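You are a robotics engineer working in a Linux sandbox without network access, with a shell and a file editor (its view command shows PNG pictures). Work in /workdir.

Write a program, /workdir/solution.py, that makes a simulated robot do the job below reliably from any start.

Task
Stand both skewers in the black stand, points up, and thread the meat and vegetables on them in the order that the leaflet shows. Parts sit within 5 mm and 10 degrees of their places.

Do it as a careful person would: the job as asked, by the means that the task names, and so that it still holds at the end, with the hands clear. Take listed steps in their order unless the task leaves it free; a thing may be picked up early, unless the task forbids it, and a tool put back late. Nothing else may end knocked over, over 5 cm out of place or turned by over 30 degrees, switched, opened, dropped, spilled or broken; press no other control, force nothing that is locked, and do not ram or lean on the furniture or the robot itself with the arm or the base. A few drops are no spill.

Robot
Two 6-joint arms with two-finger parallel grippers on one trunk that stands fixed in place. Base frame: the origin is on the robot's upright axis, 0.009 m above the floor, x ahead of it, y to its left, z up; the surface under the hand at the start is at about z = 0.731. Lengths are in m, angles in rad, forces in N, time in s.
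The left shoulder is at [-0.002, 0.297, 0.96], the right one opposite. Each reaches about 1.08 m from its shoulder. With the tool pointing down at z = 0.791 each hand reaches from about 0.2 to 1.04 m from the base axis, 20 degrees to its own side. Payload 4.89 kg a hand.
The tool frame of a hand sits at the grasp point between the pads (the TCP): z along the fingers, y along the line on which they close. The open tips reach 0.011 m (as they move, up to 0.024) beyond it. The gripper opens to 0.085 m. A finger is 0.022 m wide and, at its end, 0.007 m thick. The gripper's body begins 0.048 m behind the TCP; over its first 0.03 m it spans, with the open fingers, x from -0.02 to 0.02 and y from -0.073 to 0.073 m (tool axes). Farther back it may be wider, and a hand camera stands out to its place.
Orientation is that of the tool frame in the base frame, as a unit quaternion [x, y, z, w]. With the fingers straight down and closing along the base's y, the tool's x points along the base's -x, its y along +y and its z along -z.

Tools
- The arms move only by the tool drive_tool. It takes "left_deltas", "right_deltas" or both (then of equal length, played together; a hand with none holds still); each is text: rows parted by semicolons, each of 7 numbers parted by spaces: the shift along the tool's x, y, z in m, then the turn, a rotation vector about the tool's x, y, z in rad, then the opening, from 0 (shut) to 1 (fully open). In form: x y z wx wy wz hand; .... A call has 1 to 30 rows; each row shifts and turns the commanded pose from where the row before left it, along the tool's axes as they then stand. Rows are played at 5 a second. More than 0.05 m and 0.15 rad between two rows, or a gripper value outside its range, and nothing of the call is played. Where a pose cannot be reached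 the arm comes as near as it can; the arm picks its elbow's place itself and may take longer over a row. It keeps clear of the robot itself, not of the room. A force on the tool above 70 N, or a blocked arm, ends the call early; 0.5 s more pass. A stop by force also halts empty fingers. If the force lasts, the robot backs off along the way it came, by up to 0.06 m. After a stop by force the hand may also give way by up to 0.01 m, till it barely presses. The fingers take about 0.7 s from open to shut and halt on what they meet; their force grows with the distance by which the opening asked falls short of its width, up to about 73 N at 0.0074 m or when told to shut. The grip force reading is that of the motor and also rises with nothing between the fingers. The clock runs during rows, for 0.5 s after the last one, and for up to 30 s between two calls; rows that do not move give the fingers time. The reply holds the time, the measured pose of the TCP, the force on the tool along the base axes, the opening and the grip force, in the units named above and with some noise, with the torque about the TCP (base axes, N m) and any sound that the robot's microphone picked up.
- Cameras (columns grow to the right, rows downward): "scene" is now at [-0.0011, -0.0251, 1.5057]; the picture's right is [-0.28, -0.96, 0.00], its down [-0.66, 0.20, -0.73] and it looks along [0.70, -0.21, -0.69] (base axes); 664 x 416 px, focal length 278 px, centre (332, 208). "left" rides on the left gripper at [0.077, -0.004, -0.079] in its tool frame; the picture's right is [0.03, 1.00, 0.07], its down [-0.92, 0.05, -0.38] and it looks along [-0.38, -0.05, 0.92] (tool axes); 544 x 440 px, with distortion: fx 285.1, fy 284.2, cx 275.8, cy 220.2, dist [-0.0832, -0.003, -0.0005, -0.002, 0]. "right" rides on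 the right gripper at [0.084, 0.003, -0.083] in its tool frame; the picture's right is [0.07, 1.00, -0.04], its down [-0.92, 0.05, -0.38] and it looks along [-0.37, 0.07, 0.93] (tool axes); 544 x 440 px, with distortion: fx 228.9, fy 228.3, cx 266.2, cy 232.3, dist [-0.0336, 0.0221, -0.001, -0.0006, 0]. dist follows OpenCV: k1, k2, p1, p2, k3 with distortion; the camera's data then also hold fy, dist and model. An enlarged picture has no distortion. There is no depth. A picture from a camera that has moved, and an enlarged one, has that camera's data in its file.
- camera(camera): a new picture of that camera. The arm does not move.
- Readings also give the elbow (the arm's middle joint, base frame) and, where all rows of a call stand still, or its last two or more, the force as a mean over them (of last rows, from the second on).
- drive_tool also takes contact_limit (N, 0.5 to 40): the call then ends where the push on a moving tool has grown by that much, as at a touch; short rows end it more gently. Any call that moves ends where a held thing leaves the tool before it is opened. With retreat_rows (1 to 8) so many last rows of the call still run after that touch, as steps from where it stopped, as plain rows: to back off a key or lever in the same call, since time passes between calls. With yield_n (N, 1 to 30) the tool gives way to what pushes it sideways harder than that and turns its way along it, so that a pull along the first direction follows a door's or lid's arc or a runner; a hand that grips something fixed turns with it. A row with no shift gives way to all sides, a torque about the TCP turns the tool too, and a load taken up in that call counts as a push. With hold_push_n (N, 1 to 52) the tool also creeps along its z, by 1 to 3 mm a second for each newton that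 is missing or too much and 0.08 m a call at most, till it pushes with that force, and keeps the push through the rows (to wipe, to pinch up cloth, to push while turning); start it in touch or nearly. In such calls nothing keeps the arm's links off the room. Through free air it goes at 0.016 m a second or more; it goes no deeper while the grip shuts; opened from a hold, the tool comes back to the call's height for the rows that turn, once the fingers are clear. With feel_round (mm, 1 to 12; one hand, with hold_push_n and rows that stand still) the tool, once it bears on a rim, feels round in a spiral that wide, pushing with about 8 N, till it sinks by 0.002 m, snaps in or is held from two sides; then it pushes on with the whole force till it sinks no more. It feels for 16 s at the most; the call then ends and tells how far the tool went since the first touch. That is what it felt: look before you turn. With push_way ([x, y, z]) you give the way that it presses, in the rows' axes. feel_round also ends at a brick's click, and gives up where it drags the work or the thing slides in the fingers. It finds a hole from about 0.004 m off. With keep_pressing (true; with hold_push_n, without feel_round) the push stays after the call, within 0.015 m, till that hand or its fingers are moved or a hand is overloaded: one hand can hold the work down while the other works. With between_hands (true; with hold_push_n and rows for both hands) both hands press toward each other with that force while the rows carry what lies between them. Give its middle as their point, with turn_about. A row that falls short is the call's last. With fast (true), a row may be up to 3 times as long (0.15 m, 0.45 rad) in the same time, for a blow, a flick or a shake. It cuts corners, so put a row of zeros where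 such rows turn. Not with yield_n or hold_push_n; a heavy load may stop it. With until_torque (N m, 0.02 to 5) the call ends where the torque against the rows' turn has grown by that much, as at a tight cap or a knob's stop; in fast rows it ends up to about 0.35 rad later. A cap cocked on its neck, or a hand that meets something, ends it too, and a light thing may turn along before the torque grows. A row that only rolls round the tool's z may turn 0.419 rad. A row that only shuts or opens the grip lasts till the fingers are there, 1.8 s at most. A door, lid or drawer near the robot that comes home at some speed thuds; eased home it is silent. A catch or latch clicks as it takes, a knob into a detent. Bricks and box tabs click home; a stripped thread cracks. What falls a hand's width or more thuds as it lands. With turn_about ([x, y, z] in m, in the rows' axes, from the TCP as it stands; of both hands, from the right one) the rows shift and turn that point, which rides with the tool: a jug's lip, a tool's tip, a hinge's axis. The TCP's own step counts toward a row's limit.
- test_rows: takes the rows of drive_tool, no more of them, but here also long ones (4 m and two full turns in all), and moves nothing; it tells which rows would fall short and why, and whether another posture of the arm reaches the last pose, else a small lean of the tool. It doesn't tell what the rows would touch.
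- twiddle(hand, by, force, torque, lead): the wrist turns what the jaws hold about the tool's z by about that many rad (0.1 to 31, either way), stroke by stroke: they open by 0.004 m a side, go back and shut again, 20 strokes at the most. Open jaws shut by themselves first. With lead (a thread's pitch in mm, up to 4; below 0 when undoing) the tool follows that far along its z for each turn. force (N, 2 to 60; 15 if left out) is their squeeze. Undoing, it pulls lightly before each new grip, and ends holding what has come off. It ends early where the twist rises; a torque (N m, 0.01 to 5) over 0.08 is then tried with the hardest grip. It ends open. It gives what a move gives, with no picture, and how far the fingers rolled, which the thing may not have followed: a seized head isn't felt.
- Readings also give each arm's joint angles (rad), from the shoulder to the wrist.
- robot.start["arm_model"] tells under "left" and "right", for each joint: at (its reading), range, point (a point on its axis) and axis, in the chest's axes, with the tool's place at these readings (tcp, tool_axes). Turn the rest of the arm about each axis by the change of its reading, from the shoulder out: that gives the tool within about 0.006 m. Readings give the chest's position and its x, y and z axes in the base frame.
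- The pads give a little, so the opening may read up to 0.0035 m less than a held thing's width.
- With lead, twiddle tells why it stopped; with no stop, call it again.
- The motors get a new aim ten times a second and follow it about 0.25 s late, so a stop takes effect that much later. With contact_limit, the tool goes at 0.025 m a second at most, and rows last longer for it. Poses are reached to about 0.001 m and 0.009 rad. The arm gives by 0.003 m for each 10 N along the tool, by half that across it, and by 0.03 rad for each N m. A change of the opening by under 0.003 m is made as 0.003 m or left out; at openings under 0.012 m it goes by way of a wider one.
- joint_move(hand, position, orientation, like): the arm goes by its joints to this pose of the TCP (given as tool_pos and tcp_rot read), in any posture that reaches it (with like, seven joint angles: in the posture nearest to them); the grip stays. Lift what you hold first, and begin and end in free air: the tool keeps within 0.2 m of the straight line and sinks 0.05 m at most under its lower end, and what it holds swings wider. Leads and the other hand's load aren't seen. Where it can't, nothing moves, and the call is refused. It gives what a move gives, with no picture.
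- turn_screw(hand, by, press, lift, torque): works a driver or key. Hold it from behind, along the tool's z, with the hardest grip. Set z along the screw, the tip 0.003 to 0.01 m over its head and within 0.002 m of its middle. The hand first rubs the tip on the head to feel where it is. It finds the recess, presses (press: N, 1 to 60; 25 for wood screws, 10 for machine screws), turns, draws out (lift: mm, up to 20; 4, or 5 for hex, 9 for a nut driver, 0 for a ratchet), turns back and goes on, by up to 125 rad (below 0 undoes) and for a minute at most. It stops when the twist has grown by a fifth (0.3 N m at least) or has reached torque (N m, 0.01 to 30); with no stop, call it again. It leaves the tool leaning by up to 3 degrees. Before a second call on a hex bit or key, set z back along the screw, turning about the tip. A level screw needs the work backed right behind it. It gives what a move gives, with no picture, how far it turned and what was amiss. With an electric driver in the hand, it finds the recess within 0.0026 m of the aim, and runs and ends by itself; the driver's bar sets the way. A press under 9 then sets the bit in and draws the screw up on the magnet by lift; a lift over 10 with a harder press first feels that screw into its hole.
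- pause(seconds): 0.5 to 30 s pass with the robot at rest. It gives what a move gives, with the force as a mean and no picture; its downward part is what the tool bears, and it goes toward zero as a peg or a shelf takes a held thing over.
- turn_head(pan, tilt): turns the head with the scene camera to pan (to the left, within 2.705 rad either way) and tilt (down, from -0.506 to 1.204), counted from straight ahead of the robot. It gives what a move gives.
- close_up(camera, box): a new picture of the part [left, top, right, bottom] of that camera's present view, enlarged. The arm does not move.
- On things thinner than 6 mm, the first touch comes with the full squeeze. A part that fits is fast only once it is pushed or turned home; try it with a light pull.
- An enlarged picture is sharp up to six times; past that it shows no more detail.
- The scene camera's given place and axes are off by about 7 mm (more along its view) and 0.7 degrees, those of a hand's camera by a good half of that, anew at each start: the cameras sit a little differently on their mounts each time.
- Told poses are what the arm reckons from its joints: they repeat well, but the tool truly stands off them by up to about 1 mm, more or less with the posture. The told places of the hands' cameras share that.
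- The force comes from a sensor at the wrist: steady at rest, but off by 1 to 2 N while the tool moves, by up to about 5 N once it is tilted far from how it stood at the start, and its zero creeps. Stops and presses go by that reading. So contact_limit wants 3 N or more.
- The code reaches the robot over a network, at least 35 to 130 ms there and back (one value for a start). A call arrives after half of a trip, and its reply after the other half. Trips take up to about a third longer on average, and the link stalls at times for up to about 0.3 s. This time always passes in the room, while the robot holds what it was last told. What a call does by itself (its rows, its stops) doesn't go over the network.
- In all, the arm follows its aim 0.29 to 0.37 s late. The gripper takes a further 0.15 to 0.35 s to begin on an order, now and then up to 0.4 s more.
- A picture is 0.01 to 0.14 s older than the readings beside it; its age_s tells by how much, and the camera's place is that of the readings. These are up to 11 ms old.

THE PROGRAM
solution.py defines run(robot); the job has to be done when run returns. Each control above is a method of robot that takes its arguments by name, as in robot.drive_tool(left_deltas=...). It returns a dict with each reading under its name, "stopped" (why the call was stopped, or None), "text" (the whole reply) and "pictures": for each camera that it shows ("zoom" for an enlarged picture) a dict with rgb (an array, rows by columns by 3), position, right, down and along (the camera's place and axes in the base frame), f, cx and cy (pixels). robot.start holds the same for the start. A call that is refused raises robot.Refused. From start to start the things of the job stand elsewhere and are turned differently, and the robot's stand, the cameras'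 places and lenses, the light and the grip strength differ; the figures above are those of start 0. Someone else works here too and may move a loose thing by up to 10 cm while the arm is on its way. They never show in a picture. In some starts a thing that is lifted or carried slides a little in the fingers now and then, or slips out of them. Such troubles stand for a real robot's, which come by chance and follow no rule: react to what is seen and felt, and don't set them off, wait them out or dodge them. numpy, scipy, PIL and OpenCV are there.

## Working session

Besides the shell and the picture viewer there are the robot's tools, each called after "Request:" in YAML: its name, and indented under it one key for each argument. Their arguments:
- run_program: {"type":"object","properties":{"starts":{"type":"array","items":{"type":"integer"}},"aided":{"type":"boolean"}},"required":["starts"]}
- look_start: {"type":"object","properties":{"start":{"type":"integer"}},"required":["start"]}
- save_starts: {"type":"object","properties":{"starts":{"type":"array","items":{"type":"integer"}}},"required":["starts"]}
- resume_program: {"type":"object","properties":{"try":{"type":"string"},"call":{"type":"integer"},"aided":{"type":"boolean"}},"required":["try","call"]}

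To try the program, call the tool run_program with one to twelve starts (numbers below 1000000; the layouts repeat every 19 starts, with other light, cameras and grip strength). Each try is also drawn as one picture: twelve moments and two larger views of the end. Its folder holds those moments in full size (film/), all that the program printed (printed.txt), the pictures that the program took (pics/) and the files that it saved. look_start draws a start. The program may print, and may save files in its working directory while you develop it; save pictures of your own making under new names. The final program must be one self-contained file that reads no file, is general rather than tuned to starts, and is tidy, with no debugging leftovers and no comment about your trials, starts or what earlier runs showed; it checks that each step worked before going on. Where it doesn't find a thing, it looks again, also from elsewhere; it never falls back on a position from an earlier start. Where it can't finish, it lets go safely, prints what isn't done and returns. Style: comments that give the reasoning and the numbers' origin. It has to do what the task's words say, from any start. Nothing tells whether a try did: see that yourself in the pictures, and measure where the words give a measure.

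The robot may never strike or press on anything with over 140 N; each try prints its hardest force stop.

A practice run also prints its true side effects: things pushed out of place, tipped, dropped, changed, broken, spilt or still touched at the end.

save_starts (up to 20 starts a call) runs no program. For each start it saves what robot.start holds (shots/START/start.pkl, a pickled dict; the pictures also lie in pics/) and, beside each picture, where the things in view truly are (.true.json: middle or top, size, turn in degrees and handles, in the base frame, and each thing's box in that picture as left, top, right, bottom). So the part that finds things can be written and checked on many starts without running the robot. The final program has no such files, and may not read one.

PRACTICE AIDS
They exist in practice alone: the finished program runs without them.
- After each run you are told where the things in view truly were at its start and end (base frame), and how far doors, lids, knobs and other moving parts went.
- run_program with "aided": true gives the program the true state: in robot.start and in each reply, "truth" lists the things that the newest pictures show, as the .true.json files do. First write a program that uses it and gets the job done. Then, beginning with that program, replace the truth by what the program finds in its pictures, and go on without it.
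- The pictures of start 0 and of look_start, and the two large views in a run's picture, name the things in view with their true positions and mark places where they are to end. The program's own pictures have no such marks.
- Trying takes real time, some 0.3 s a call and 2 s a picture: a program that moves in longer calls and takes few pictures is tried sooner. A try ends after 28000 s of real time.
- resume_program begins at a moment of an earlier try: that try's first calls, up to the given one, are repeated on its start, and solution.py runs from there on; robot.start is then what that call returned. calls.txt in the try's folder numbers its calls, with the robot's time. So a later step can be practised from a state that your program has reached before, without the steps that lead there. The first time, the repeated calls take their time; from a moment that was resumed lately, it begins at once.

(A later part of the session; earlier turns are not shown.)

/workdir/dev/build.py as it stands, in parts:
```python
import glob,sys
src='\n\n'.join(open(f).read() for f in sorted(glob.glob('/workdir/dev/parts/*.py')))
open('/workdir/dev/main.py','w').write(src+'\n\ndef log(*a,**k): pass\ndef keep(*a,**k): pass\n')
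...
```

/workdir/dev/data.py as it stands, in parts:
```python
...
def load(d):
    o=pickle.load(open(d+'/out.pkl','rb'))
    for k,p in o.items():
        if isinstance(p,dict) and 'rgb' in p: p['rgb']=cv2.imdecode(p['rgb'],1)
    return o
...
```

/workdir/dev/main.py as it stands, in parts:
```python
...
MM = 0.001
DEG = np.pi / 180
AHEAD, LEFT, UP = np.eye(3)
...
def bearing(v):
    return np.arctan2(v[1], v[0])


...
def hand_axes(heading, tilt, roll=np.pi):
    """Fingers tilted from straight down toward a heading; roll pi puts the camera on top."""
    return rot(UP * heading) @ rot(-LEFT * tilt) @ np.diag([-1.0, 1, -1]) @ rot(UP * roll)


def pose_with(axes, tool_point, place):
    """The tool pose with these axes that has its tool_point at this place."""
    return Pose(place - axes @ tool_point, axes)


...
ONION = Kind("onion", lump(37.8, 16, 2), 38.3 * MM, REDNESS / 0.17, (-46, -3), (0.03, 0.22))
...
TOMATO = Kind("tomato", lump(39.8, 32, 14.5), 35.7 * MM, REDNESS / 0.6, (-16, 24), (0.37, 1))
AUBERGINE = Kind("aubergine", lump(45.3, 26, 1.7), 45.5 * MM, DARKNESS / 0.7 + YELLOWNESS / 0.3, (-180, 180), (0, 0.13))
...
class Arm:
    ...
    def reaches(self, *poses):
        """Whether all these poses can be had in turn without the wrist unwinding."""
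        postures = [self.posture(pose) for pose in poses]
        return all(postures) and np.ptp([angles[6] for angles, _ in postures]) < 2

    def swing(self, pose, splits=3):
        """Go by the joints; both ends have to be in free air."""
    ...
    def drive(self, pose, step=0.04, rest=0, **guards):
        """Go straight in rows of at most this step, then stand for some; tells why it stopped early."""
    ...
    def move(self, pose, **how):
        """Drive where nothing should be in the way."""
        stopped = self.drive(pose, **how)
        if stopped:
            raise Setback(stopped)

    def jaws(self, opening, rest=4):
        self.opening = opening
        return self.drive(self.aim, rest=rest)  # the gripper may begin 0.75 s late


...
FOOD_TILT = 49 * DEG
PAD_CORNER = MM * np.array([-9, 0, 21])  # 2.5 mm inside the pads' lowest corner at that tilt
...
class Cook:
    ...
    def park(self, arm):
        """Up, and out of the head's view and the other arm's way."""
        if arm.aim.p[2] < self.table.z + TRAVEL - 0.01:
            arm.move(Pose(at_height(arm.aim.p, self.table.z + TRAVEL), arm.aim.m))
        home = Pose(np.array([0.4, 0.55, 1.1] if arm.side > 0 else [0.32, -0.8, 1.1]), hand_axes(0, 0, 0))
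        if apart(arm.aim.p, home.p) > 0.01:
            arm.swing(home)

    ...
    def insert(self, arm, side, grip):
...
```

```bash
cd /workdir && cat runs/023_start102/log.txt; grep -v -E 'plane|stand ' runs/023_start106/log.txt | cut -c1-150 | tail -130
```

```text
   8.3 stand 0.958 
  63.6 refused 3 it found no way there; nothing moved 
  65.9 refused 2 it found no way there; nothing moved 
  67.3 refused 1 it found no way there; nothing moved 
  68.5 refused 0 it found no way there; nothing moved 
  68.5 ! end; real 46.6 cpu 0.621 
 268.4 last look right 0.835 5 0.895 [-0.175  0.239  0.   ] | err [ 0.6 -0.  -0.8] tilt 0
 274.1   pinch 0.8 0.91 0 
 276.7   pinch 0.5 0.91 0.1 
 279.3   pinch 0.2 0.61 1.2 
 281.9   pinch 0.1 0.61 0.2 
 284.5 pinched -0.2 0.11 2.2 
 295.5 in hand 0.761 [-0.841  0.101  0.   ] 1.8 | err [-1.   0.5 -0.8] tilt 0
 309.2 seated [-0.191 -0.254  0.125] [-0.9  2.7  0.5] 1.5 
 331.9 inspect lamb 0.865 0.853 [0.007 0.024 1.   ] | err [0.1 0.3 1.1] tilt 0
 335.5 last look left 2.69 -9.18 0.86 [-0.21   0.747  0.   ] | err [-0.1  1.  -0.8] tilt 0
 341.3   pinch 0.8 1.04 0 
 343.9   pinch 0.5 0.24 0 
 346.3   pinch 0.2 0.24 0 
 348.9   pinch -0.1 0.24 0 
 351.5   pinch -0.4 -0.56 0.4 
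 353.9   pinch -0.7 -0.56 0.3 
 356.5   pinch -1 -0.56 1.5 
 359.1   pinch -1.1 -0.56 0.7 
 361.6 pinched -1.2 -0.56 1.7 
 376.8 in hand 0.754 [0.604 0.387 0.   ] 1.1 | err [ 0.3  1.7 -1.1] tilt 0
 390.9 seated [-0.61   0.262 -1.298] [ 0.1 -0.8 -0.3] 1.4 
 410.0 inspect kofte 0.795 0.873 [-0.366 -0.207  0.907] | err [ 0.7  1.  -0. ] tilt 25
 416.3 last look left 3.8 -123 0.818 [0.051 0.189 0.   ] | err [ 0.8  1.2 -1.1] tilt 25
 422.3   pinch 0.8 1 0 
 424.9   pinch 0.5 1 1.5 
 427.5   pinch 0.4 1 0.6 
 430.1   pinch 0.3 1 1.5 
 432.3   pinch 0.2 1 0.7 
 434.9   pinch 0.1 1 1.6 
 437.3 pinched -1.39e-14 1 2.4 
 449.9 in hand 0.563 [ 2.  -0.6  0. ] 2.4 | err [ 2.9  0.9 -1.4] tilt 2
 463.4 seated [ 0.831 -0.379 -0.712] [ 0.9 -0.7  0.6] 2.5 
 483.1 inspect pepper 0.877 0.801 [ 0.977 -0.212  0.   ] | err [ 0.5  0.5 -2.3] tilt 88
 483.1 ! SETBACK 2 0 the pepper cannot be taken 
 502.8 inspect pepper 0.868 0.804 [ 0.971 -0.24   0.   ] | err [ 0.6  0.6 -1.2] tilt 88
 502.8 ! SETBACK 2 0 the pepper cannot be taken 
 519.9 inspect pepper 0.859 0.808 [ 0.971 -0.24   0.   ] | err [ 1.   0.5 -1.3] tilt 88
 519.9 ! SETBACK 2 0 the pepper cannot be taken 
 540.3 inspect pepper 0.875 0.812 [ 0.976 -0.216  0.   ] | err [ 0.2  0.4 -1. ] tilt 88
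 540.3 ! SETBACK 2 0 the pepper cannot be taken 
 561.9 inspect aubergine 0.774 0.769 [-0.027 -0.012  1.   ] | err [ 0.4 -0.4 -0.3] tilt 0
 565.5 last look right 0.793 -5 0.893 [-0.647  0.328  0.   ] | err [-0.3 -0.1 -0.8] tilt 0
 571.3   pinch 0.8 0.91 0.1 
 573.5   pinch 0.5 0.11 0 
 576.1   pinch 0.2 0.11 0.1 
 578.5   pinch -0.1 0.11 0 
 580.9 pinched -0.4 0.11 1.8 
 597.3 in hand 0.759 [-0.13  -0.026  0.   ] 1.6 | err [-0.2 -0.4  0.2] tilt 0
 610.8 seated [-0.8  0.2 -5.1] [0.3 2.4 0.6] 1.3 
 628.2 inspect kofte 0.681 0.858 [-0.186  0.29   0.939] | err [0.6 0.3 0.2] tilt 22
 635.2 last look left 4.13 81.5 0.805 [-0.506  0.426  0.   ] | err [ 0.1  0.7 -1.9] tilt 22
 641.0   pinch 0.8 1.1 0.7 
 644.0   pinch 0.7 1.1 0.3 
 646.4   pinch 0.4 1.1 0 
 649.0   pinch 0.1 0.601 1.4 
 651.6 pinched -6.94e-15 0.601 1.9 
 662.1 in hand 0.574 [ 2.7 -0.5  0. ] 2 | err [ 2.4  0.4 -1.5] tilt 3
 673.5 seated [ 0.391  0.183 -1.47 ] [ 0.7 -1.5  0.8] 3.2 
 692.9 inspect tomato 0.959 0.956 [-0.016 -0.006  1.   ] | err [-0.1  0.7 -0.4] tilt 0
 696.5 last look right 0.792 15 0.937 [-0.669 -0.128  0.   ] | err [-0.8  0.6 -0.8] tilt 0
 702.3   pinch 0.8 0.755 0.8 
 704.9   pinch 0.7 1.25 0.7 
 707.3   pinch 0.6 1.25 0 
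 709.9   pinch 0.3 0.255 0.7 
 712.5   pinch 0.2 0.755 0.5 
 714.9   pinch -0.1 -0.0455 0.3 
 718.2    > drive_tool stopped in row 1 (right hand): the held thing left the tool; the commanded pose is now the measured one 
 718.2   pinch -0.4 -0.0455 0.1 
 720.8   pinch -0.7 -0.845 0.1 
 723.4   pinch -1 -0.845 0 
 726.0   pinch -1.3 -0.845 0 
 728.4   pinch -1.6 -2.15 0.1 
 731.0   pinch -1.9 -2.15 0 
 733.6   pinch -2.2 -2.15 0.1 
 736.2   pinch -2.5 -2.15 0 
 738.8   pinch -2.8 -2.85 0 
 741.4   pinch -3.1 -2.85 0 
 743.9   pinch -3.4 -2.85 0 
 746.9   pinch -3.7 -3.65 0.9 
 749.9   pinch -3.8 -3.15 0.3 
 752.5   pinch -4.1 -3.95 0.9 
 755.1   pinch -4.2 -3.65 0.4 
 757.9   pinch -4.5 -4.45 1.2 
 760.5   pinch -4.6 -3.95 0.6 
 763.1   pinch -4.7 -4.45 1.6 
 766.4    > drive_tool stopped in row 1 (right hand): the held thing left the tool; the commanded pose is now the measured one 
 766.4   pinch -4.8 -1.35 1.5 
 769.0   pinch -4.9 -5.25 0 
 771.8   pinch -5.2 -5.25 0.1 
 774.4   pinch -5.5 -5.25 0 
 777.0   pinch -5.8 -6.05 0.7 
 779.5   pinch -5.9 -5.75 0.4 
 780.9 ! SETBACK 4 1 the fingers closed on nothing 
 804.7 inspect tomato 0.956 0.959 [-0.017 -0.003  1.   ] | err [-0.1 -0.1 -0.3] tilt 0
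 808.1 last look right 0.856 15 0.911 [-0.402  0.349  0.   ] | err [-0.5  0.3 -0.8] tilt 0
 814.1   pinch 0.8 1.25 0 
 816.7   pinch 0.5 0.755 1.1 
 818.9   pinch 0.4 0.755 0.5 
 821.6   pinch 0.1 0.755 0.3 
 824.2   pinch -0.2 0.255 0.7 
 827.4    > drive_tool stopped in row 1 (right hand): the held thing left the tool; the commanded pose is now the measured one 
 827.4   pinch -0.3 -0.0455 0.1 
 830.1   pinch -0.6 -0.845 0.1 
 832.8   pinch -0.9 -0.845 0 
 835.2   pinch -1.2 -0.845 0 
 837.8   pinch -1.5 -0.845 0 
 840.0   pinch -1.8 -2.15 0.1 
 842.8   pinch -2.1 -2.15 0.2 
 845.4   pinch -2.4 -2.15 0 
 847.8   pinch -2.7 -2.85 0 
 850.2   pinch -3 -2.85 0 
 852.8   pinch -3.3 -2.85 0 
 855.3   pinch -3.6 -3.15 0.8 
 858.1   pinch -3.7 -3.15 0.5 
 860.7   pinch -4 -3.65 0.8 
 863.5   pinch -4.1 -3.65 0.9 
 866.9    > drive_tool stopped in row 1 (right hand): the held thing left the tool; the commanded pose is now the measured one 
 866.9   pinch -4.2 -3.95 0.1 
 869.5   pinch -4.5 -4.95 0.2 
 872.1   pinch -4.8 -4.95 0.1 
 874.7   pinch -5.1 -4.95 0.1 
 877.3   pinch -5.4 -4.95 0.1 
 879.9   pinch -5.7 -5.75 0.9 
 882.5   pinch -5.8 -5.75 0.3 
 883.8 ! SETBACK 4 1 the fingers closed on nothing 
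 907.3 inspect tomato 0.541 0.409 [ 0.072 -0.219  0.973] | err [-1.   2.7  1.8] tilt 0
 907.3 ! SETBACK 4 1 no tomato is where one seemed to be 
 928.7 inspect tomato 0.425 0.39 [ 0.048 -0.211  0.976] | err [-0.5  3.4  1. ] tilt 0
 928.7 ! SETBACK 4 1 no tomato is where one seemed to be 
 938.7 ! end; real 673 cpu 29.8 
```

```bash
cd /workdir && for r in 019 020 021; do echo "== $r"; sed -n '/^def run/,$p' runs/${r}_start0/solution.py | tail -16 | cut -c1-190; f=runs/${r}_start0/printed.txt; [ -f runs/${r}_start0/o.txt ] && f=runs/${r}_start0/o.txt; wc $f; head -c 2600 $f; done
```

```text
== 019
def run(robot):
    h=Hand(robot,'left'); W=33
    M=tool(18,49,True); P0=np.array([-0.009,0,0.021]); P=np.array([0.781,0.137,0.731])+0.005*Z-M@P0
    h.jump(P+0.15*Z,M); h.move(P+0.05*Z,grip=(W+14)/85,still=2); h.move(P,still=2)
    pan,tilt=robot.start['head pan, tilt']; T=[h.r['time_s']]
    def f(r): return '%.1f:%+.1f/%.0f%s'%(r['time_s']-T[0],r['left_gripper_width']*1000-W,r['left_grip_force'],'!' if r['stopped'] else '')
    def j(ds,mv=0,n=5):
        ds=np.atleast_1d(ds)
        r=robot.drive_tool(left_deltas=';'.join('%f 0 0 0 0 0 %.6f'%(mv,(W+d)/85) for d in ds)); s=[f(r)]
        for i in range(n): r=robot.turn_head(pan=pan,tilt=tilt); s.append(f(r))
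        T[0]=r['time_s']; print(ds,mv,*s)
    j(-1); j(3,n=2); j(-1.5); j(7,n=2); j(-1.5); j(14,n=2); j(-1.5); j(3,n=2); j(-1)
    j(3,.0003,n=2); j(-1.5,-.0003); j(3,.0003,n=2); j(-1,-.0003)
    j([3,-1.5]); j([3,-1]); j([8,-1.5]); j(14,n=1); j(-0.3); j(-1.2); j(-2)
  20  144 1272 runs/019_start0/printed.txt
[-1] 0 1.2:+0.1/3 2.2:+0.1/3 3.3:+0.1/3 4.3:+0.1/4 5.4:+0.1/4 6.4:+0.1/3
[3] 0 1.4:+2.5/0 2.5:+2.5/0 3.5:+2.5/0
[-1.5] 0 2.0:+8.7/0! 3.0:+0.1/5 4.0:+0.1/4 5.1:+0.1/5 6.1:+0.1/5 7.1:+0.1/5
[7] 0 1.3:+7.6/0 2.3:+7.6/0 3.3:+7.6/0
[-1.5] 0 1.3:-0.2/6 2.3:-0.2/6 3.4:-0.2/6 4.4:-0.2/6 5.4:-0.2/6 6.5:-0.2/6
[14] 0 1.4:+14.6/0 2.4:+14.6/0 3.5:+14.6/0
[-1.5] 0 1.2:-0.2/6 2.2:-0.2/7 3.3:-0.2/7 4.3:-0.2/7 5.3:-0.2/7 6.4:-0.2/7
[3] 0 1.4:+3.3/0 2.5:+3.3/0 3.5:+3.3/0
[-1] 0 1.0:+0.1/4 2.1:+0.1/3 3.1:+0.1/3 4.1:+0.1/3 5.2:+0.1/3 6.2:+0.1/3
[3] 0.0003 1.4:+2.9/0 2.5:+2.9/0 3.5:+2.9/0
[-1.5] -0.0003 2.1:+8.3/0! 3.1:+0.1/5 4.1:+0.1/5 5.2:+0.1/5 6.2:+0.1/6 7.3:+0.1/6
[3] 0.0003 1.4:+3.3/0 2.4:+3.3/0 3.4:+3.3/0
[-1] -0.0003 1.5:-0.2/6 2.5:-0.2/7 3.6:-0.2/7 4.6:-0.2/6 5.6:-0.2/6 6.7:-0.2/6
[ 3.  -1.5] 0 2.2:-0.2/6 3.2:-0.2/6 4.3:-0.2/7 5.3:-0.2/6 6.3:-0.2/7 7.4:-0.2/7
[ 3 -1] 0 1.6:-0.2/6 2.6:-0.2/6 3.7:-0.2/6 4.7:-0.2/6 5.7:-0.2/6 6.8:-0.2/6
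[ 8.  -1.5] 0 1.8:-0.2/7 2.9:-0.2/7 3.9:-0.2/6 4.9:-0.2/7 6.0:-0.2/7 7.0:-0.2/7
[14] 0 1.2:+14.2/0 2.3:+14.2/0
[-0.3] 0 1.2:+0.1/3 2.2:+0.1/3 3.3:+0.1/4 4.3:+0.1/3 5.4:+0.1/3 6.4:+0.1/3
[-1.2] 0 0.8:+0.1/4 1.9:+0.1/3 2.9:+0.1/3 3.9:+0.1/3 5.0:+0.1/3 6.0:+0.1/3
[-2] 0 2.5:-1.0/29 3.6:+8.7/2 4.6:-0.2/8 5.6:-0.2/8 6.7:-0.2/8 7.7:-0.2/9
== 020
        for play,goal in goals:
            d=0; s=''
            while d>-5:
                t=h.r['time_s']; r=h.move(grip=(W+d)/85,still=1); t=r['time_s']-t
                s+=' %.1f:%.1f/%.1f'%(d,h.width*1000-W,h.gf)+('(%.1fs)'%t if t>1.7 else ''); f=h.gf
                h.move(grip=(W+play)/85,still=1)
                if f>=goal: break
                d-=0.6
            print(' ',play,s)
        h.move(P+0.15*Z)
    C=[(8,2.7),(14,2.7),(7,2.7),(10,2.7),(8,2.7)]
    test(Rt,'tomato',[0.919,-0.581,0.731],-45,35.7,C+[(8,6),(8,2.7)])
    test(Rt,'tomato',[0.927,-0.652,0.731],-35,35.7,C+[(8,10),(8,2.7)])
    test(Rt,'pepper',[0.722,-0.564,0.741],71,32,C+[(8,5),(8,2.7)])
    Rt.jump([0.5,-0.6,1.05],tool(0,0))
    test(L,'kofte',[0.828,-0.004,0.741],-45,39.8,C+[(8,7),(8,2.7)])
  34  192 2005 runs/020_start0/printed.txt
tomato
  8  0.0:0.6/0.5 -0.6:0.2/2.3 -1.2:-0.2/3.5
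  14  0.0:0.6/0.4 -0.6:-0.2/1.8 -1.2:-0.2/4.3(1.7s)
  7  0.0:0.2/0.1 -0.6:-0.2/1.8 -1.2:-0.2/4.3
  10  0.0:0.2/0.3 -0.6:-0.2/2.3 -1.2:-0.2/3.9(1.8s)
  8  0.0:0.6/0.5 -0.6:-0.2/2.2 -1.2:-0.2/4.0
  8  0.0:0.6/0.4 -0.6:-0.2/2.8 -1.2:-0.2/4.6 -1.8:-0.6/5.6 -2.4:-1.4/11.5
  8  0.0:0.2/0.7 -0.6:-0.2/3.0
tomato
  8  0.0:0.2/2.7
  14  0.0:0.2/1.7 -0.6:0.2/2.9
  7  0.0:0.2/2.0 -0.6:0.2/1.6 -1.2:-1.0/8.8
  10  0.0:0.6/0.2 -0.6:0.2/2.8
  8  0.0:0.2/1.6 -0.6:-0.2/3.5
stopped: stopped in row 2 (right hand): the held thing left the tool; the commanded pose is now the measured one
  8  0.0:0.6/0.7 -0.6:0.2/2.3 -1.2:-0.2/3.8 -1.8:-0.6/5.3 -2.4:-2.9/0.1(1.9s) -3.0:-2.6/0.4 -3.6:-2.9/1.9 -4.2:-3.3/4.8 -4.8:-3.3/5.9
  8  0.0:-0.2/0.1 -0.6:-1.0/0.1 -1.2:-1.0/0.1 -1.8:-2.2/0.0 -2.4:-2.2/0.1 -3.0:-2.6/1.3 -3.6:-2.9/2.6 -4.2:-3.3/4.6
pepper
  8  0.0:0.0/0.1 -0.6:-0.8/0.7 -1.2:-0.8/0.9 -1.8:-1.6/1.9 -2.4:-2.0/3.0
  14  0.0:0.0/0.1 -0.6:0.0/0.2 -1.2:-0.8/0.6 -1.8:-1.6/1.9 -2.4:-2.0/3.9
  7  0.0:-0.4/0.1 -0.6:-0.4/0.0 -1.2:-1.2/0.5 -1.8:-1.6/2.0 -2.4:-2.7/6.1
  10  0.0:0.0/0.0 -0.6:0.0/0.1 -1.2:-0.8/1.5 -1.8:-1.6/2.2 -2.4:-2.0/2.5 -3.0:-2.4/4.3
  8  0.0:0.4/0.1 -0.6:-0.8/0.3 -1.2:-0.8/0.0 -1.8:-1.2/1.0 -2.4:-2.0/2.5 -3.0:-2.4/3.6
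stopped: stopped in row 2 (right hand): the held thing left the tool; the commanded pose is now the measured one
  8  0.0:0.4/0.0 -0.6:-0.8/0.1 -1.2:-1.2/0.7 -1.8:-1.2/1.3 -2.4:-2.0/2.2 -3.0:-2.4/3.6 -3.6:-2.7/4.8 -4.2:-4.3/0.1(2.3s) -4.8:-4.3/0.0
  8  0.0:-0.4/0.0 -0.6:-0.4/0.1 -1.2:-1.6/0.0 -1.8:-1.6/0.0 -2.4:-2.4/0.1 -3.0:-3.5/0.0 -3.6:-3.5/0.0 -4.2:-4.3/0.1 -4.8:-4.3/0.0
kofte
  8  0.0:0.8/0.0 -0.6:0.4/1.5 -1.2:0.0/3.2
  14  0.0:0.4/0.4 -0.6:0.0/2.2 -1.2:0.0/4.2
  7  0.0:0.4/0.0 -0.6:0.0/2.0 -1.2:0.0/4.3
  10  0.0:0.4/0.3 -0.6:0.0/2.0 -1.2:0.0/4.2
  8  0.0:0.4/0.2 -0.6:0.0/2.1 -1.2:0.0/4.5
  8  0.0:0.4/0.9 -0.6:0.0/2.9 -1.2:0.0/3.4 -1.8:-0.4/5.0 -2.4:-0.4/6.3 -3.0:-1.2/10.3
  8  0.0:0.4/0.7 -0.6:0.4/1.6 -1.2:0.0/4.8
== 021
def run(robot):
    h=Hand(robot,'left'); W=33
    M=tool(18,49,True); P0=np.array([-0.009,0,0.021]); P=np.array([0.781,0.137,0.731])+0.005*Z-M@P0
    h.jump(P+0.15*Z,M); h.move(P+0.05*Z,grip=(W+14)/85,still=2)
    T=[0]; out=open('o.txt','w')
    def f(r): return '%.1f:%+.1f/%.1f%s'%(r['time_s']-T[0],r['left_gripper_width']*1000-W,r['left_grip_force'],'!' if r['stopped'] else '')
    def j(d,n=1): return robot.drive_tool(left_deltas=';'.join(['0 0 0 0 0 0 %.6f'%((W+d)/85)]*n))
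    def trial(play,d):
        r=j(play,4); T[0]=r['time_s']; s=[f(r)[4:],f(j(d))]+[f(robot.pause(seconds=0.5)) for i in range(3)]
        print(play,d,*s,file=out,flush=True)
    for play in (4,3,2,1,0.5): trial(play,-1.5)
    j(14); h.grip=47/85; h.move(P,still=2)
    for d in (-0.6,-0.9,-1.2,-1.5,-1.8,-2.2,-2.8,-3.5,-5):
        for play in (4,4,8,8,14,14): trial(play,d)
  59  413 4120 runs/021_start0/o.txt
4 -1.5 +4.1/0.2 1.2:-1.8/0.1 2.2:-1.8/0.0 3.3:-1.8/0.1 4.3:-1.8/0.0
3 -1.5 +3.3/0.1 1.3:-1.8/0.0 2.3:-1.8/0.2 3.3:-1.8/0.0 4.4:-1.8/0.0
2 -1.5 +2.1/0.1 1.4:-1.8/0.0 2.5:-1.8/0.0 3.5:-1.8/0.1 4.5:-1.8/0.1
1 -1.5 +1.3/0.2 1.4:-1.8/0.0 2.4:-1.8/0.2 3.5:-1.8/0.1 4.5:-1.8/0.1
0.5 -1.5 +1.3/0.1 1.4:-1.8/0.1 2.5:-1.8/0.1 3.5:-1.8/0.0 4.6:-1.8/0.2
4 -0.6 +4.1/0.1 1.2:+0.1/3.5 2.2:+0.1/3.4 3.2:+0.1/3.1 4.3:+0.1/3.3
4 -0.6 +3.7/0.2 1.1:+0.1/1.4 2.1:+0.1/2.3 3.1:+0.1/1.6 4.2:+0.1/1.9
8 -0.6 +8.3/0.0 1.2:+0.1/4.2 2.3:+0.1/4.6 3.3:+0.1/4.3 4.3:+0.1/4.5
8 -0.6 +8.0/0.0 1.0:+0.1/2.1 2.0:+0.1/2.1 3.1:+0.1/2.2 4.1:+0.1/2.1
14 -0.6 +13.8/0.1 1.3:+0.1/4.5 2.3:+0.1/5.0 3.3:+0.1/5.0 4.4:+0.1/4.6
14 -0.6 +14.6/0.0 1.6:+0.1/2.5 2.7:+0.1/2.3 3.7:+0.1/2.0 4.7:+0.1/2.0
4 -0.9 +3.7/0.1 1.2:+0.1/5.4 2.3:+0.1/5.1 3.3:+0.1/4.6 4.3:+0.1/5.0
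4 -0.9 +3.7/0.0 1.3:+0.1/2.6 2.3:+0.1/2.6 3.4:+0.1/2.4 4.4:+0.1/2.3
8 -0.9 +8.0/0.0 1.0:+0.1/4.6 2.1:+0.1/4.5 3.1:+0.1/4.5 4.2:+0.1/4.4
8 -0.9 +8.0/0.1 1.2:+0.1/2.3 2.3:+0.1/1.9 3.3:+0.1/2.4 4.3:+0.1/2.0
14 -0.9 +13.8/0.1 1.2:+0.1/4.6 2.2:+0.1/5.1 3.3:+0.1/5.2 4.3:+0.1/4.9
14 -0.9 +14.6/0.1 1.3:+0.1/2.7 2.3:+0.1/2.2 3.3:+0.1/2.1 4.4:+0.1/2.4
4 -1.2 +3.7/0.1 1.0:+0.1/4.3 2.1:+0.1/4.9 3.1:+0.1/4.7 4.2:+0.1/4.6
4 -1.2 +3.7/0.1 1.2:-0.2/6.1 2.3:-0.2/5.7 3.3:-0.2/6.2 4.3:-0.2/6.3
8 -1.2 +8.7/0.1 1.0:-0.2/6.2 2.0:-0.2/6.6 3.1:-0.2/5.9 4.1:-0.2/6.6
8 -1.2 +8.3/0.0 1.2:-0.2/6.4 2.3:-0.2/6.7 3.3:-0.2/6.9 4.4:-0.2/7.0
14 -1.2 +14.2/0.0 1.2:-0.2/7.1 2.3:-0.2/6.6 3.3:-0.2/7.5 4.3:-0.2/7.6
14 -1.2 +14.2/0.0 1.2:-1.4/47.4 2.2:+0.1/3.9 3.3:+0.1/4.4 4.3:+0.1/4.4
4 -1.5 +3.7/0.2 1.1:-0.2/5.9 2.1:-0.2/6.1 3.1:-0.2/6.4 4.2:-0.2/6.0
4 -1.5 +4.4/0.0 1.0:-0.2/6.4 2.1:-0.2/6.3 3.1:-0.2/6.8 4.1:-0.2/6.5
8 -1.5 +8.7/0.1 1.4:-0.2/6.4 2.5:-0.2/6.6 3.5:-0.2/7.1 4.5:-0.2/6.5
8 -1.5 +8.3/0.0 1.3:-0.2/6.8 2.3:-0.2/7.3 3.4:-0.2/7.3 4.4:-0.2/6.7
14 -1.5 +14.2/0.1 1.2:-0.2/7.4 2.3:-0.2/7.0 3.3:-0.2/7.7 4.4:-0.2/7.5
14 -1.5 +14.2/0.1 1.2:-0.2/7.6 2.3:-0.2/7.0 3.3:-0.2/6.6 4.3:-0.2/6.9
4 -1.8 +4.1/0.1 1.2:-0.2/7.1 2.2:-0.2/7.5 3.3:-0.2/7.1 4.3:-0.2/7.3
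4 -1.8 +4.1/0.1 1.3:-0.2/7.1 2.3:-0.2/6.9 3.3:-0.2/6.8 4.4:-0.2/7.0
8 -1.8 +8.3/0.0 1.2:-0.2/7.1 2.3:-0.2/6.8 3.3:-0.2/6.8 4.3:-0.2/6.9
8 -1.8 +8.3/0.0 1.2:-0.2/6.5 2.2:-0.2/7.0 3.3:-0.2/7.6 4.3:-0.2/7.1
14 -1.8 +14.2/0.0 1.3:-0.2/6.8 2.3:-0.2/7.0 3.3:-0.2/7.0 4.4:-0.2/7.1
14 -1.8 +14.2/0.1 1.2:-0.2/6.7 2.3:-0.2/6.7 3.3:-0.2/7.2 4.4:-0.2/6.8
4 -2.2 +4.1/0.0 1.2:-0.2/11.4 2.2:-0.2/11.0 3.3:-0.2/11.4 4.3:-0.2/11.2
4 -2.2 +3.7/0.1 1.0:-0.2/9.4 2.0:-0.2/9.2 3.1:-0.2/9.0 4.1:-0.2/8.9
8 -2.2 +8.3/0.1 2.3:-0.2/10.9 3.3:-0.2/10.6 4.3:-0.2/9.5 
```

```bash
cd /workdir && cat > solution.py <<'E'
import sys,pickle; sys.path.insert(0,'/workdir/dev')
from main import *
def run(robot):
    c=Cook(robot); out=[]
    for a in c.arms: c.park(a)
    T=robot.camera(camera='scene')['truth']
    def rd(r): return [r['time_s'],bool(r['stopped'])]+[r[h+k] for h in ('right','left') for k in ('_gripper_width','_grip_force')]
    def j(**w): return rd(robot.drive_tool(**{h+'_deltas':'0 0 0 0 0 0 %.6f'%(x/85) for h,x in w.items()}))
    for w in np.arange(30,41,0.1):
        out.append(('air',w,j(right=w+9,left=w+16),j(right=w,left=w+7)))
    for a in c.arms: a.jaws(.085)
    done=set()
    for t in T:
        K=next((k for k in (ONION,TOMATO) if k.name in t['name']),None)
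        if not K or t['tilt']>3 or K in done: continue
        X=np.array(t['centre']); a=c.arms[int(X[1]>-0.1)]; hd=bearing(X-a.base)-a.side*12*DEG
        P=pose_with(hand_axes(hd,FOOD_TILT),PAD_CORNER,X+UP*(0.005-K.height/2))
        if not a.reaches(P,P+0.3*UP): continue
        done.add(K)
        a.swing(P+0.3*UP); a.jaws(K.girth+.012); a.move(P+0.05*UP); a.drive(P,step=.004,contact_limit=4)
        for d in (np.repeat(np.arange(1,-3,-.1),2)):
            w=K.girth/MM+d
            out.append((K.name+' '+a.name,w,j(**{a.name:K.girth/MM+9}),j(**{a.name:w}),rd(robot.pause(seconds=.5))))
        a.aim=a.pose; a.jaws(K.girth+.012); c.park(a)
    pickle.dump(out,open('o.pkl','wb'))
E
```

```text
(no output)
```

Request:
run_program:
  starts: [106,1]
  aided: true

```text
start 106: the program ran to its end; ended at 936 s after 721 calls; force stops 0; side effects: st tomato2 broken; picture: runs/024_start106/film.png
truly, at the start (base frame, m): skewer stand middle [0.872, -0.002, 0.762], turned -75.0 degrees; steel skewer middle [0.66, -0.064, 0.771], turned -160.0 degrees; steel skewer middle [0.718, -0.049, 0.771], turned -160.0 degrees; red onion round middle [0.693, -0.223, 0.752], turned 72.0 degrees; lamb cube middle [0.946, 0.333, 0.758], turned 93.0 degrees; green pepper chunk middle [0.738, -0.27, 0.76], turned 77.0 degrees; lamb cube middle [0.674, 0.126, 0.758], turned -137.0 degrees; small tomato middle [0.984, -0.215, 0.76], turned 22.0 degrees; aubergine round middle [0.859, -0.362, 0.767], turned 17.0 degrees; kofte ball middle [0.707, 0.308, 0.761], turned 74.0 degrees; aubergine round middle [0.704, -0.502, 0.757], turned 53.0 degrees; kofte ball middle [0.775, 0.367, 0.761], turned -47.0 degrees; small tomato middle [0.679, -0.301, 0.76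], turned 39.0 degrees; skewer rest middle [0.683, -0.033, 0.759], turned -75.0 degrees; vegetable board middle [0.865, -0.34, 0.749], turned -78.0 degrees; meat board middle [0.84, 0.272, 0.749], turned -64.0 degrees
truly, at the end (base frame, m): skewer stand middle [0.872, -0.002, 0.762], turned -75.0 degrees; steel skewer middle [0.66, -0.064, 0.771], turned -160.0 degrees; steel skewer middle [0.718, -0.049, 0.771], turned -160.0 degrees; red onion round middle [0.694, -0.223, 0.752], turned 71.0 degrees; lamb cube middle [0.946, 0.333, 0.758], turned 93.0 degrees; green pepper chunk middle [0.738, -0.27, 0.76], turned 77.0 degrees; lamb cube middle [0.674, 0.126, 0.758], turned -137.0 degrees; small tomato middle [0.985, -0.214, 0.76], turned 21.0 degrees; aubergine round middle [0.859, -0.362, 0.767], turned 17.0 degrees; kofte ball middle [0.707, 0.308, 0.761], turned 74.0 degrees; aubergine round middle [0.704, -0.502, 0.757], turned 53.0 degrees; kofte ball middle [0.775, 0.367, 0.761], turned -47.0 degrees; small tomato middle [0.679, -0.301, 0.76], turned 39.0 degrees

start 1: the program ran to its end; ended at 997 s after 721 calls; force stops 0; side effects: none; picture: runs/024_start1/film.png
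truly, at the start (base frame, m): skewer stand middle [0.883, -0.041, 0.764], turned 120.0 degrees; steel skewer middle [0.684, -0.044, 0.773], turned -170.0 degrees; steel skewer middle [0.744, -0.039, 0.773], turned -170.0 degrees; red onion round middle [0.92, -0.233, 0.764], turned -29.0 degrees; lamb cube middle [0.655, 0.18, 0.76], turned -22.0 degrees; green pepper chunk middle [1.027, -0.303, 0.756], turned -73.0 degrees; lamb cube middle [0.785, 0.125, 0.76], turned 76.0 degrees; small tomato middle [0.625, -0.119, 0.762], turned -141.0 degrees; aubergine round middle [0.707, -0.299, 0.759], turned -110.0 degrees; kofte ball middle [0.6, 0.043, 0.758], turned 141.0 degrees; aubergine round middle [0.935, -0.397, 0.769], turned -13.0 degrees; kofte ball middle [0.626, 0.262, 0.758], turned -142.0 degrees; small tomato middle [0.82, -0.431, 0.772], turned 3.0 degrees; skewer rest middle [0.712, -0.017, 0.761], turned -85.0 degrees; vegetable board middle [0.874, -0.338, 0.751], turned -89.0 degrees; meat board middle [0.826, 0.25, 0.751], turned -85.0 degrees
truly, at the end (base frame, m): skewer stand middle [0.883, -0.041, 0.764], turned 120.0 degrees; steel skewer middle [0.684, -0.044, 0.773], turned -170.0 degrees; steel skewer middle [0.744, -0.039, 0.773], turned -170.0 degrees; red onion round middle [0.925, -0.232, 0.764], turned -26.0 degrees; lamb cube middle [0.655, 0.18, 0.76], turned -22.0 degrees; green pepper chunk middle [1.027, -0.303, 0.756], turned -73.0 degrees; lamb cube middle [0.785, 0.125, 0.76], turned 76.0 degrees; small tomato middle [0.627, -0.117, 0.762], turned -141.0 degrees; aubergine round middle [0.707, -0.299, 0.759], turned -110.0 degrees; kofte ball middle [0.6, 0.043, 0.758], turned 141.0 degrees; aubergine round middle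 [0.935, -0.397, 0.769], turned -13.0 degrees; kofte ball middle [0.626, 0.262, 0.758], turned -142.0 degrees; small tomato middle [0.82, -0.431, 0.772], turned 3.0 degrees
```

```bash
cd /workdir && cat > dev/plot.py <<'E'
import cv2,numpy as np,os
class Fig:
    def __init__(s,r,c,w=500,h=300): s.im=np.full((r*h,c*w,3),255,np.uint8); s.c,s.w,s.h=c,w,h; s.k=-1
    def ax(s,title,xl,yl,dx=1,dy=1):
        s.k+=1; s.xl,s.yl=xl,yl; s.o=(s.k%s.c*s.w,s.k//s.c*s.h)
        for x in np.arange(np.ceil(xl[0]/dx)*dx,xl[1],dx): cv2.line(s.im,s.p(x,yl[0]),s.p(x,yl[1]),(215,)*3); cv2.putText(s.im,'%g'%x,tuple(np.add(s.p(x,yl[0]),(-8,12)).tolist()),0,.35,0)
        for y in np.arange(np.ceil(yl[0]/dy)*dy,yl[1],dy): cv2.line(s.im,s.p(xl[0],y),s.p(xl[1],y),(215,)*3); cv2.putText(s.im,'%g'%y,tuple(np.add(s.p(xl[0],y),(-24,3)).tolist()),0,.35,0)
        cv2.putText(s.im,title,(s.o[0]+30,s.o[1]+12),0,.45,0)
    def p(s,x,y): return (int(s.o[0]+28+(x-s.xl[0])/(s.xl[1]-s.xl[0])*(s.w-34)),int(s.o[1]+s.h-16-np.clip((y-s.yl[0])/(s.yl[1]-s.yl[0]),0,1)*(s.h-34)))
    def pts(s,x,y,col=(255,0,0),r=2):
        for a,b in zip(x,y): cv2.circle(s.im,s.p(a,b),r,col,-1)
    def save(s,f='/workdir/tmp/a.png'):
        if os.path.exists(f): os.remove(f)
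        cv2.imwrite(f,s.im)
E
cat > dev/gp2.py <<'E'
import pickle,glob
from plot import *
f=Fig(4,3,520,270)
for d in sorted(glob.glob('/workdir/runs/024*/o.pkl')):
    O=pickle.load(open(d,'rb')); A=np.array([[o[1]]+o[3] for o in O if o[0]=='air'])
    f.ax('air w-asked '+d[-16:],(30,48),(-1,1),1,.5); f.pts(A[:,0],A[:,3]*1000-A[:,0]); f.pts(A[:,0]+7,A[:,5]*1000-A[:,0]-7,(0,0,255))
    names=[n for n in dict.fromkeys(o[0] for o in O) if n!='air']
    for what in (0,1):
      if what: f.k+=1
      for n in names:
        A=np.array([[o[1]]+o[3]+o[4] for o in O if o[0]==n]); i=3+2*('left' in n); sp=(A[:,2]>0)|(A[:,i+1]>18)|(A[:,i]*1000-A[:,0]>3)
        xl=(A[:,0].min()-.1,A[:,0].max()+.1)
        if not what: f.ax(n+' F',xl,(0,14),.5,2); f.pts(A[:,0],A[:,i+1]); f.pts(A[:,0]+.02,A[:,i+7],(0,160,0))
        else: f.ax(n+' w-asked',xl,(-1,2.5),.5,.5); f.pts(A[:,0],A[:,i]*1000-A[:,0]); f.pts(A[:,0]+.02,A[:,i+6]*1000-A[:,0],(0,160,0))
        f.pts(A[sp,0],A[sp,0]*0+20,(0,0,255),4)
f.save()
E
cd dev; python gp2.py
```

```text
(no output)
```

View /workdir/tmp/a.png

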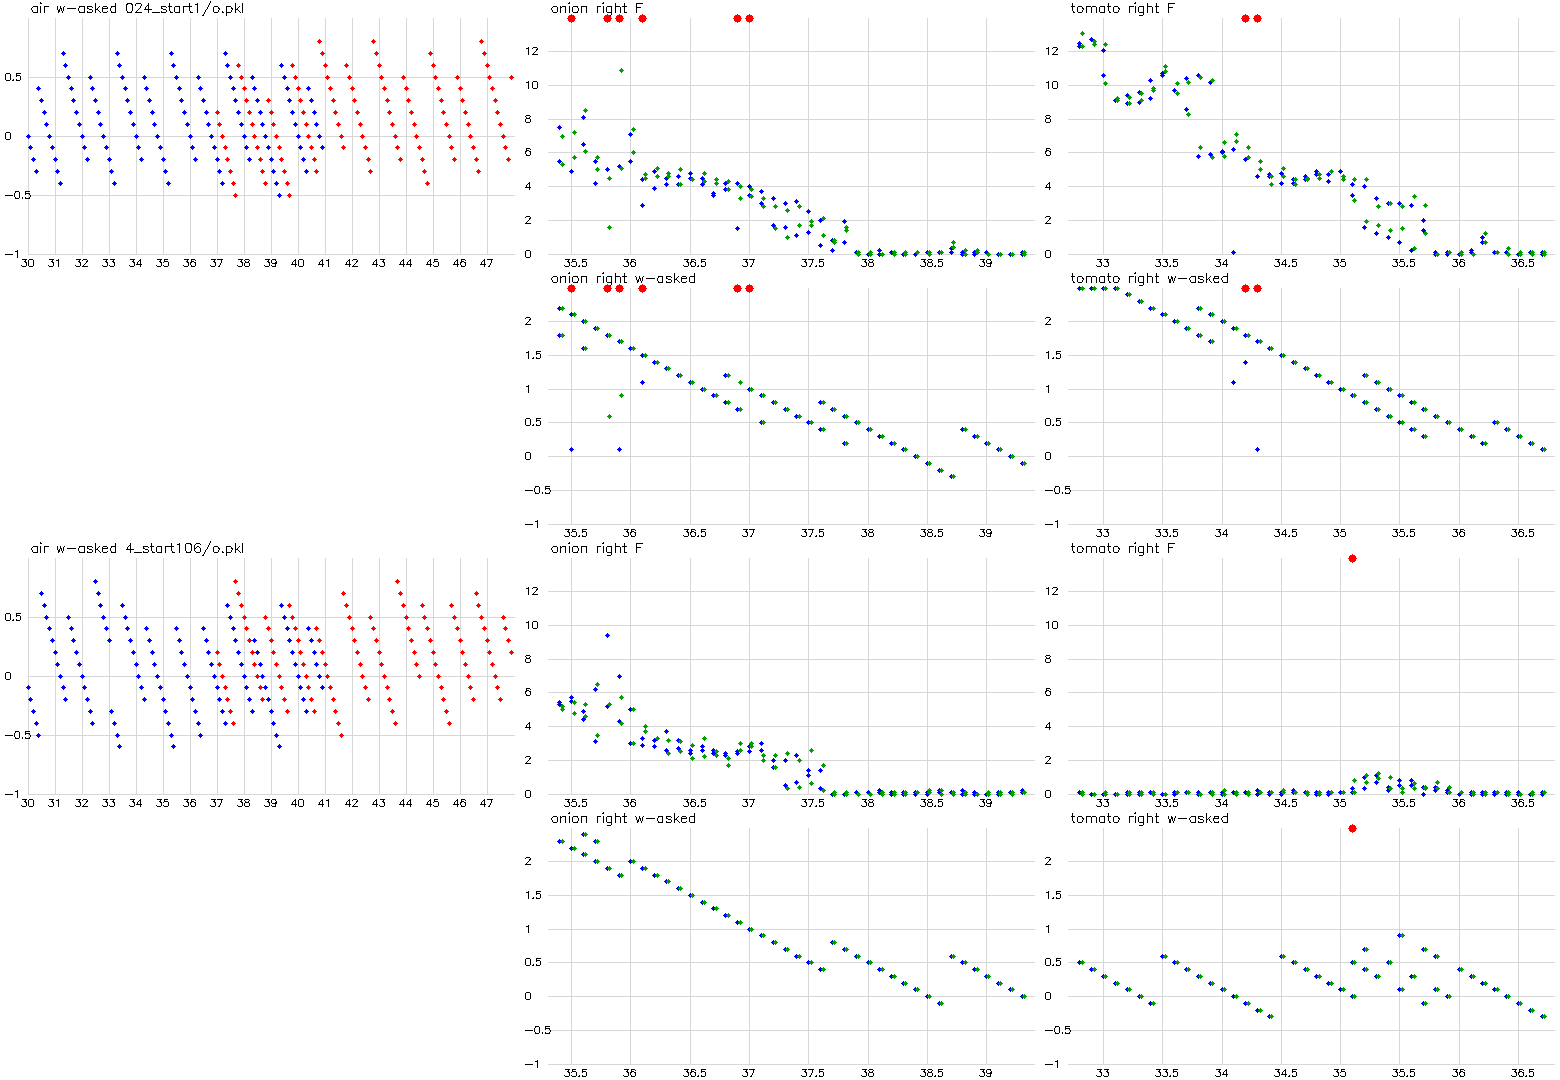

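```bash
cd /workdir && python - <<'E'
import pickle,glob,numpy as np
for d in sorted(glob.glob('/workdir/runs/024*/o.pkl')):
    O=pickle.load(open(d,'rb')); t=0; rows=[]
    for o in O:
        if o[0]!='air':
            sp=o[3][1] or o[3][3]>18 or o[3][2]*1000-o[1]>3
            rows.append((o[0],sp,'%.1f open %.2fs w%.1f | close %.2fs %.1f/%.1f%s | %.1f/%.1f'%(o[1],o[2][0]-t,o[2][2]*1000,o[3][0]-o[2][0],o[3][2]*1000,o[3][3],'!' if o[3][1] else '',o[4][2]*1000,o[4][3]),o[3][0]-o[2][0]))
        t=o[-1][0]
    print(d, 'close dur pct',np.percentile([r[3] for r in rows if not r[1]],[0,10,50,80,90,100]).round(2),'air',np.percentile([o[3][0]-o[2][0] for o in O if o[0]=='air'],[0,10,50,80,90,100]).round(2))
    show=sorted({j for i,r in enumerate(rows) if r[1] for j in range(i-(2 if '106' not in d else 16),i+2)})
    for j in show: print(j,rows[j][0][:6],'*' if rows[j][1] else ' ',rows[j][2])
E
```

```text
/workdir/runs/024_start1/o.pkl close dur pct [1.1 1.3 1.4 1.4 1.6 2.6] air [1.1 1.3 1.4 1.4 1.4 1.7]
44 onion    37.1 open 1.40s w47.2 | close 1.70s 38.0/3.0 | 38.0/2.8
45 onion    37.1 open 1.30s w47.6 | close 1.40s 37.6/3.7 | 37.6/3.3
46 onion  * 37.0 open 1.40s w47.6 | close 2.00s 38.0/3.5! | 38.0/3.4
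47 onion    37.0 open 1.40s w47.6 | close 1.60s 38.0/4.0 | 38.0/3.8
48 onion    36.9 open 1.40s w47.6 | close 1.30s 37.6/4.2 | 37.6/4.0
49 onion  * 36.9 open 1.30s w47.6 | close 2.20s 39.6/1.5! | 38.0/3.3
50 onion    36.8 open 1.40s w47.6 | close 1.40s 38.0/3.8 | 38.0/3.8
63 onion    36.2 open 1.30s w47.6 | close 1.60s 37.6/3.9 | 37.6/4.6
64 onion    36.1 open 1.40s w47.2 | close 1.40s 37.6/4.4 | 37.6/4.7
65 onion  * 36.1 open 1.40s w47.2 | close 2.40s 37.2/2.9! | 37.6/4.5
66 onion    36.0 open 1.40s w47.2 | close 2.20s 37.6/7.1 | 37.6/7.4
67 onion    36.0 open 1.40s w46.8 | close 1.40s 37.6/5.5 | 37.6/6.0
68 onion  * 35.9 open 1.40s w47.2 | close 2.20s 36.0/35.4 | 36.8/10.9
69 onion    35.9 open 1.40s w46.8 | close 1.30s 37.6/5.2 | 37.6/5.1
70 onion    35.8 open 1.30s w47.2 | close 1.40s 37.6/5.0 | 37.6/4.5
71 onion  * 35.8 open 1.10s w47.2 | close 2.30s 37.6/5.0! | 36.4/1.6
72 onion    35.7 open 1.10s w47.6 | close 1.40s 37.6/5.5 | 37.6/5.7
75 onion    35.6 open 1.20s w47.6 | close 1.40s 37.6/6.5 | 37.6/6.1
76 onion    35.5 open 1.40s w47.6 | close 1.30s 37.6/4.9 | 37.6/5.7
77 onion  * 35.5 open 1.40s w46.8 | close 2.20s 35.6/38.5 | 37.6/7.2
78 onion    35.4 open 1.30s w47.6 | close 2.00s 37.2/7.5 | 37.2/7.0
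126 tomato   34.4 open 1.30s w44.8 | close 1.20s 36.0/4.6 | 36.0/4.6
127 tomato   34.4 open 1.30s w44.8 | close 1.40s 36.0/4.7 | 36.0/4.1
128 tomato * 34.3 open 1.20s w44.8 | close 2.10s 34.4/39.5 | 36.0/5.5
129 tomato   34.3 open 1.40s w44.4 | close 1.10s 36.0/4.6 | 36.0/5.0
130 tomato * 34.2 open 1.30s w44.4 | close 2.20s 35.6/21.5 | 36.0/5.7
131 tomato   34.2 open 1.10s w45.6 | close 2.60s 36.0/5.6 | 36.0/6.3
/workdir/runs/024_start106/o.pkl close dur pct [1.1  1.18 1.3  1.3  1.4  2.4 ] air [1.1 1.3 1.3 1.3 1.4 1.7]
97 tomato   35.9 open 1.30s w44.7 | close 1.30s 35.9/0.2 | 35.9/0.1
98 tomato   35.8 open 1.30s w44.7 | close 1.30s 35.9/0.4 | 35.9/0.3
99 tomato   35.8 open 1.30s w45.2 | close 1.30s 36.4/0.2 | 36.4/0.7
100 tomato   35.7 open 1.20s w45.2 | close 1.40s 36.4/0.0 | 36.4/0.4
101 tomato   35.7 open 1.30s w44.5 | close 1.30s 35.6/0.4 | 35.6/0.3
102 tomato   35.6 open 1.10s w44.7 | close 1.10s 35.9/0.8 | 35.9/0.6
103 tomato   35.6 open 1.10s w44.7 | close 1.30s 35.9/0.5 | 35.9/0.3
104 tomato   35.5 open 1.30s w45.2 | close 1.30s 36.4/0.5 | 36.4/0.1
105 tomato   35.5 open 1.40s w45.2 | close 1.20s 35.6/0.8 | 35.6/0.3
106 tomato   35.4 open 1.30s w44.5 | close 1.30s 35.9/0.4 | 35.9/1.0
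107 tomato   35.4 open 1.30s w44.7 | close 1.30s 35.9/0.2 | 35.9/0.3
108 tomato   35.3 open 1.10s w44.7 | close 1.30s 35.6/1.1 | 35.6/1.2
109 tomato   35.3 open 1.30s w44.5 | close 1.30s 35.6/0.7 | 35.6/0.9
110 tomato   35.2 open 1.30s w44.7 | close 1.30s 35.9/0.3 | 35.9/0.7
111 tomato   35.2 open 1.10s w44.7 | close 1.30s 35.6/1.0 | 35.6/1.1
112 tomato   35.1 open 1.30s w45.2 | close 1.30s 35.6/0.3 | 35.6/0.8
113 tomato * 35.1 open 1.30s w44.7 | close 1.80s 35.1/0.1! | 35.1/0.1
114 tomato   35.0 open 1.30s w45.2 | close 1.30s 35.1/0.1 | 35.1/0.1
```

```bash
cd /workdir && cat > solution.py <<'E'
import sys,pickle; sys.path.insert(0,'/workdir/dev')
from main import *
def run(robot):
    c=Cook(robot); out=[]; rng=np.random.default_rng(1)
    for a in c.arms: c.park(a)
    T=robot.camera(camera='scene')['truth']
    t=next(t for t in T if 'aubergine' in t['name'] and t['tilt']==0); K=AUBERGINE
    X=np.array(t['centre']); a=c.arms[int(X[1]>-0.1)]; hd=bearing(X-a.base)-a.side*12*DEG
    def rd(r): return [r['time_s'],bool(r['stopped']),r[a.name+'_gripper_width']*1000,r[a.name+'_grip_force']]
    def j(w,mv=0,n=1): return rd(robot.drive_tool(**{a.name+'_deltas':';'.join(['%f 0 0 0 0 0 %.6f'%(mv/n,w/85)]*n)}))
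    P=pose_with(hand_axes(hd,FOOD_TILT),PAD_CORNER,X+UP*(0.005-K.height/2))
    a.swing(P+0.3*UP); a.move(P+0.05*UP); a.drive(P,step=.004,contact_limit=4)
    print(robot.test_rows(**{a.name+'_deltas':'0 0 0 0 0 0 1'}).keys(), robot.camera(camera=a.name).keys())
    for i in range(200):
        pre=rng.choice([52,60,70,78,85]); n=int(rng.choice([1,1,1,2,3])); w=43.9
        out.append((pre,n,w,j(pre,.0003,4),j(w,-.0003,n),rd(robot.pause(seconds=.5))))
    pickle.dump(out,open('o.pkl','wb'))
E
```

```text
(no output)
```

Request:
run_program:
  starts: [1]
  aided: true

```text
start 1: the program ran to its end; ended at 990 s after 610 calls; force stops 0; side effects: none; picture: runs/025_start1/film.png
truly, at the start (base frame, m): skewer stand middle [0.883, -0.041, 0.764], turned 120.0 degrees; steel skewer middle [0.684, -0.044, 0.773], turned -170.0 degrees; steel skewer middle [0.744, -0.039, 0.773], turned -170.0 degrees; red onion round middle [0.92, -0.233, 0.764], turned -29.0 degrees; lamb cube middle [0.655, 0.18, 0.76], turned -22.0 degrees; green pepper chunk middle [1.027, -0.303, 0.756], turned -73.0 degrees; lamb cube middle [0.785, 0.125, 0.76], turned 76.0 degrees; small tomato middle [0.625, -0.119, 0.762], turned -141.0 degrees; aubergine round middle [0.707, -0.299, 0.759], turned -110.0 degrees; kofte ball middle [0.6, 0.043, 0.758], turned 141.0 degrees; aubergine round middle [0.935, -0.397, 0.769], turned -13.0 degrees; kofte ball middle [0.626, 0.262, 0.758], turned -142.0 degrees; small tomato middle [0.82, -0.431, 0.772], turned 3.0 degrees; skewer rest middle [0.712, -0.017, 0.761], turned -85.0 degrees; vegetable board middle [0.874, -0.338, 0.751], turned -89.0 degrees; meat board middle [0.826, 0.25, 0.751], turned -85.0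 degrees
truly, at the end (base frame, m): skewer stand middle [0.883, -0.041, 0.764], turned 120.0 degrees; steel skewer middle [0.684, -0.044, 0.773], turned -170.0 degrees; steel skewer middle [0.744, -0.039, 0.773], turned -170.0 degrees; red onion round middle [0.92, -0.233, 0.764], turned -29.0 degrees; lamb cube middle [0.655, 0.18, 0.76], turned -22.0 degrees; green pepper chunk middle [1.027, -0.303, 0.756], turned -73.0 degrees; lamb cube middle [0.785, 0.125, 0.76], turned 76.0 degrees; small tomato middle [0.625, -0.119, 0.762], turned -141.0 degrees; aubergine round middle [0.706, -0.3, 0.759], turned -111.0 degrees; kofte ball middle [0.6, 0.043, 0.758], turned 141.0 degrees; aubergine round middle [0.935, -0.397, 0.769], turned -13.0 degrees; kofte ball middle [0.626, 0.262, 0.758], turned -142.0 degrees; small tomato middle [0.82, -0.431, 0.772], turned 3.0 degrees; vegetable board middle [0.874, -0.338, 0.751], turned -89.0 degrees; skewer rest middle [0.712, -0.017, 0.761], turned -85.0 degrees; recipe chart middle [1.158, -0.205, 0.879], turned -83.0 degrees
dict_keys(['stopped', 'text', 'every row is in reach', 'truth', 'pictures']) dict_keys(['stopped', 'text', 'taken', 'truth', 'pictures'])
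```

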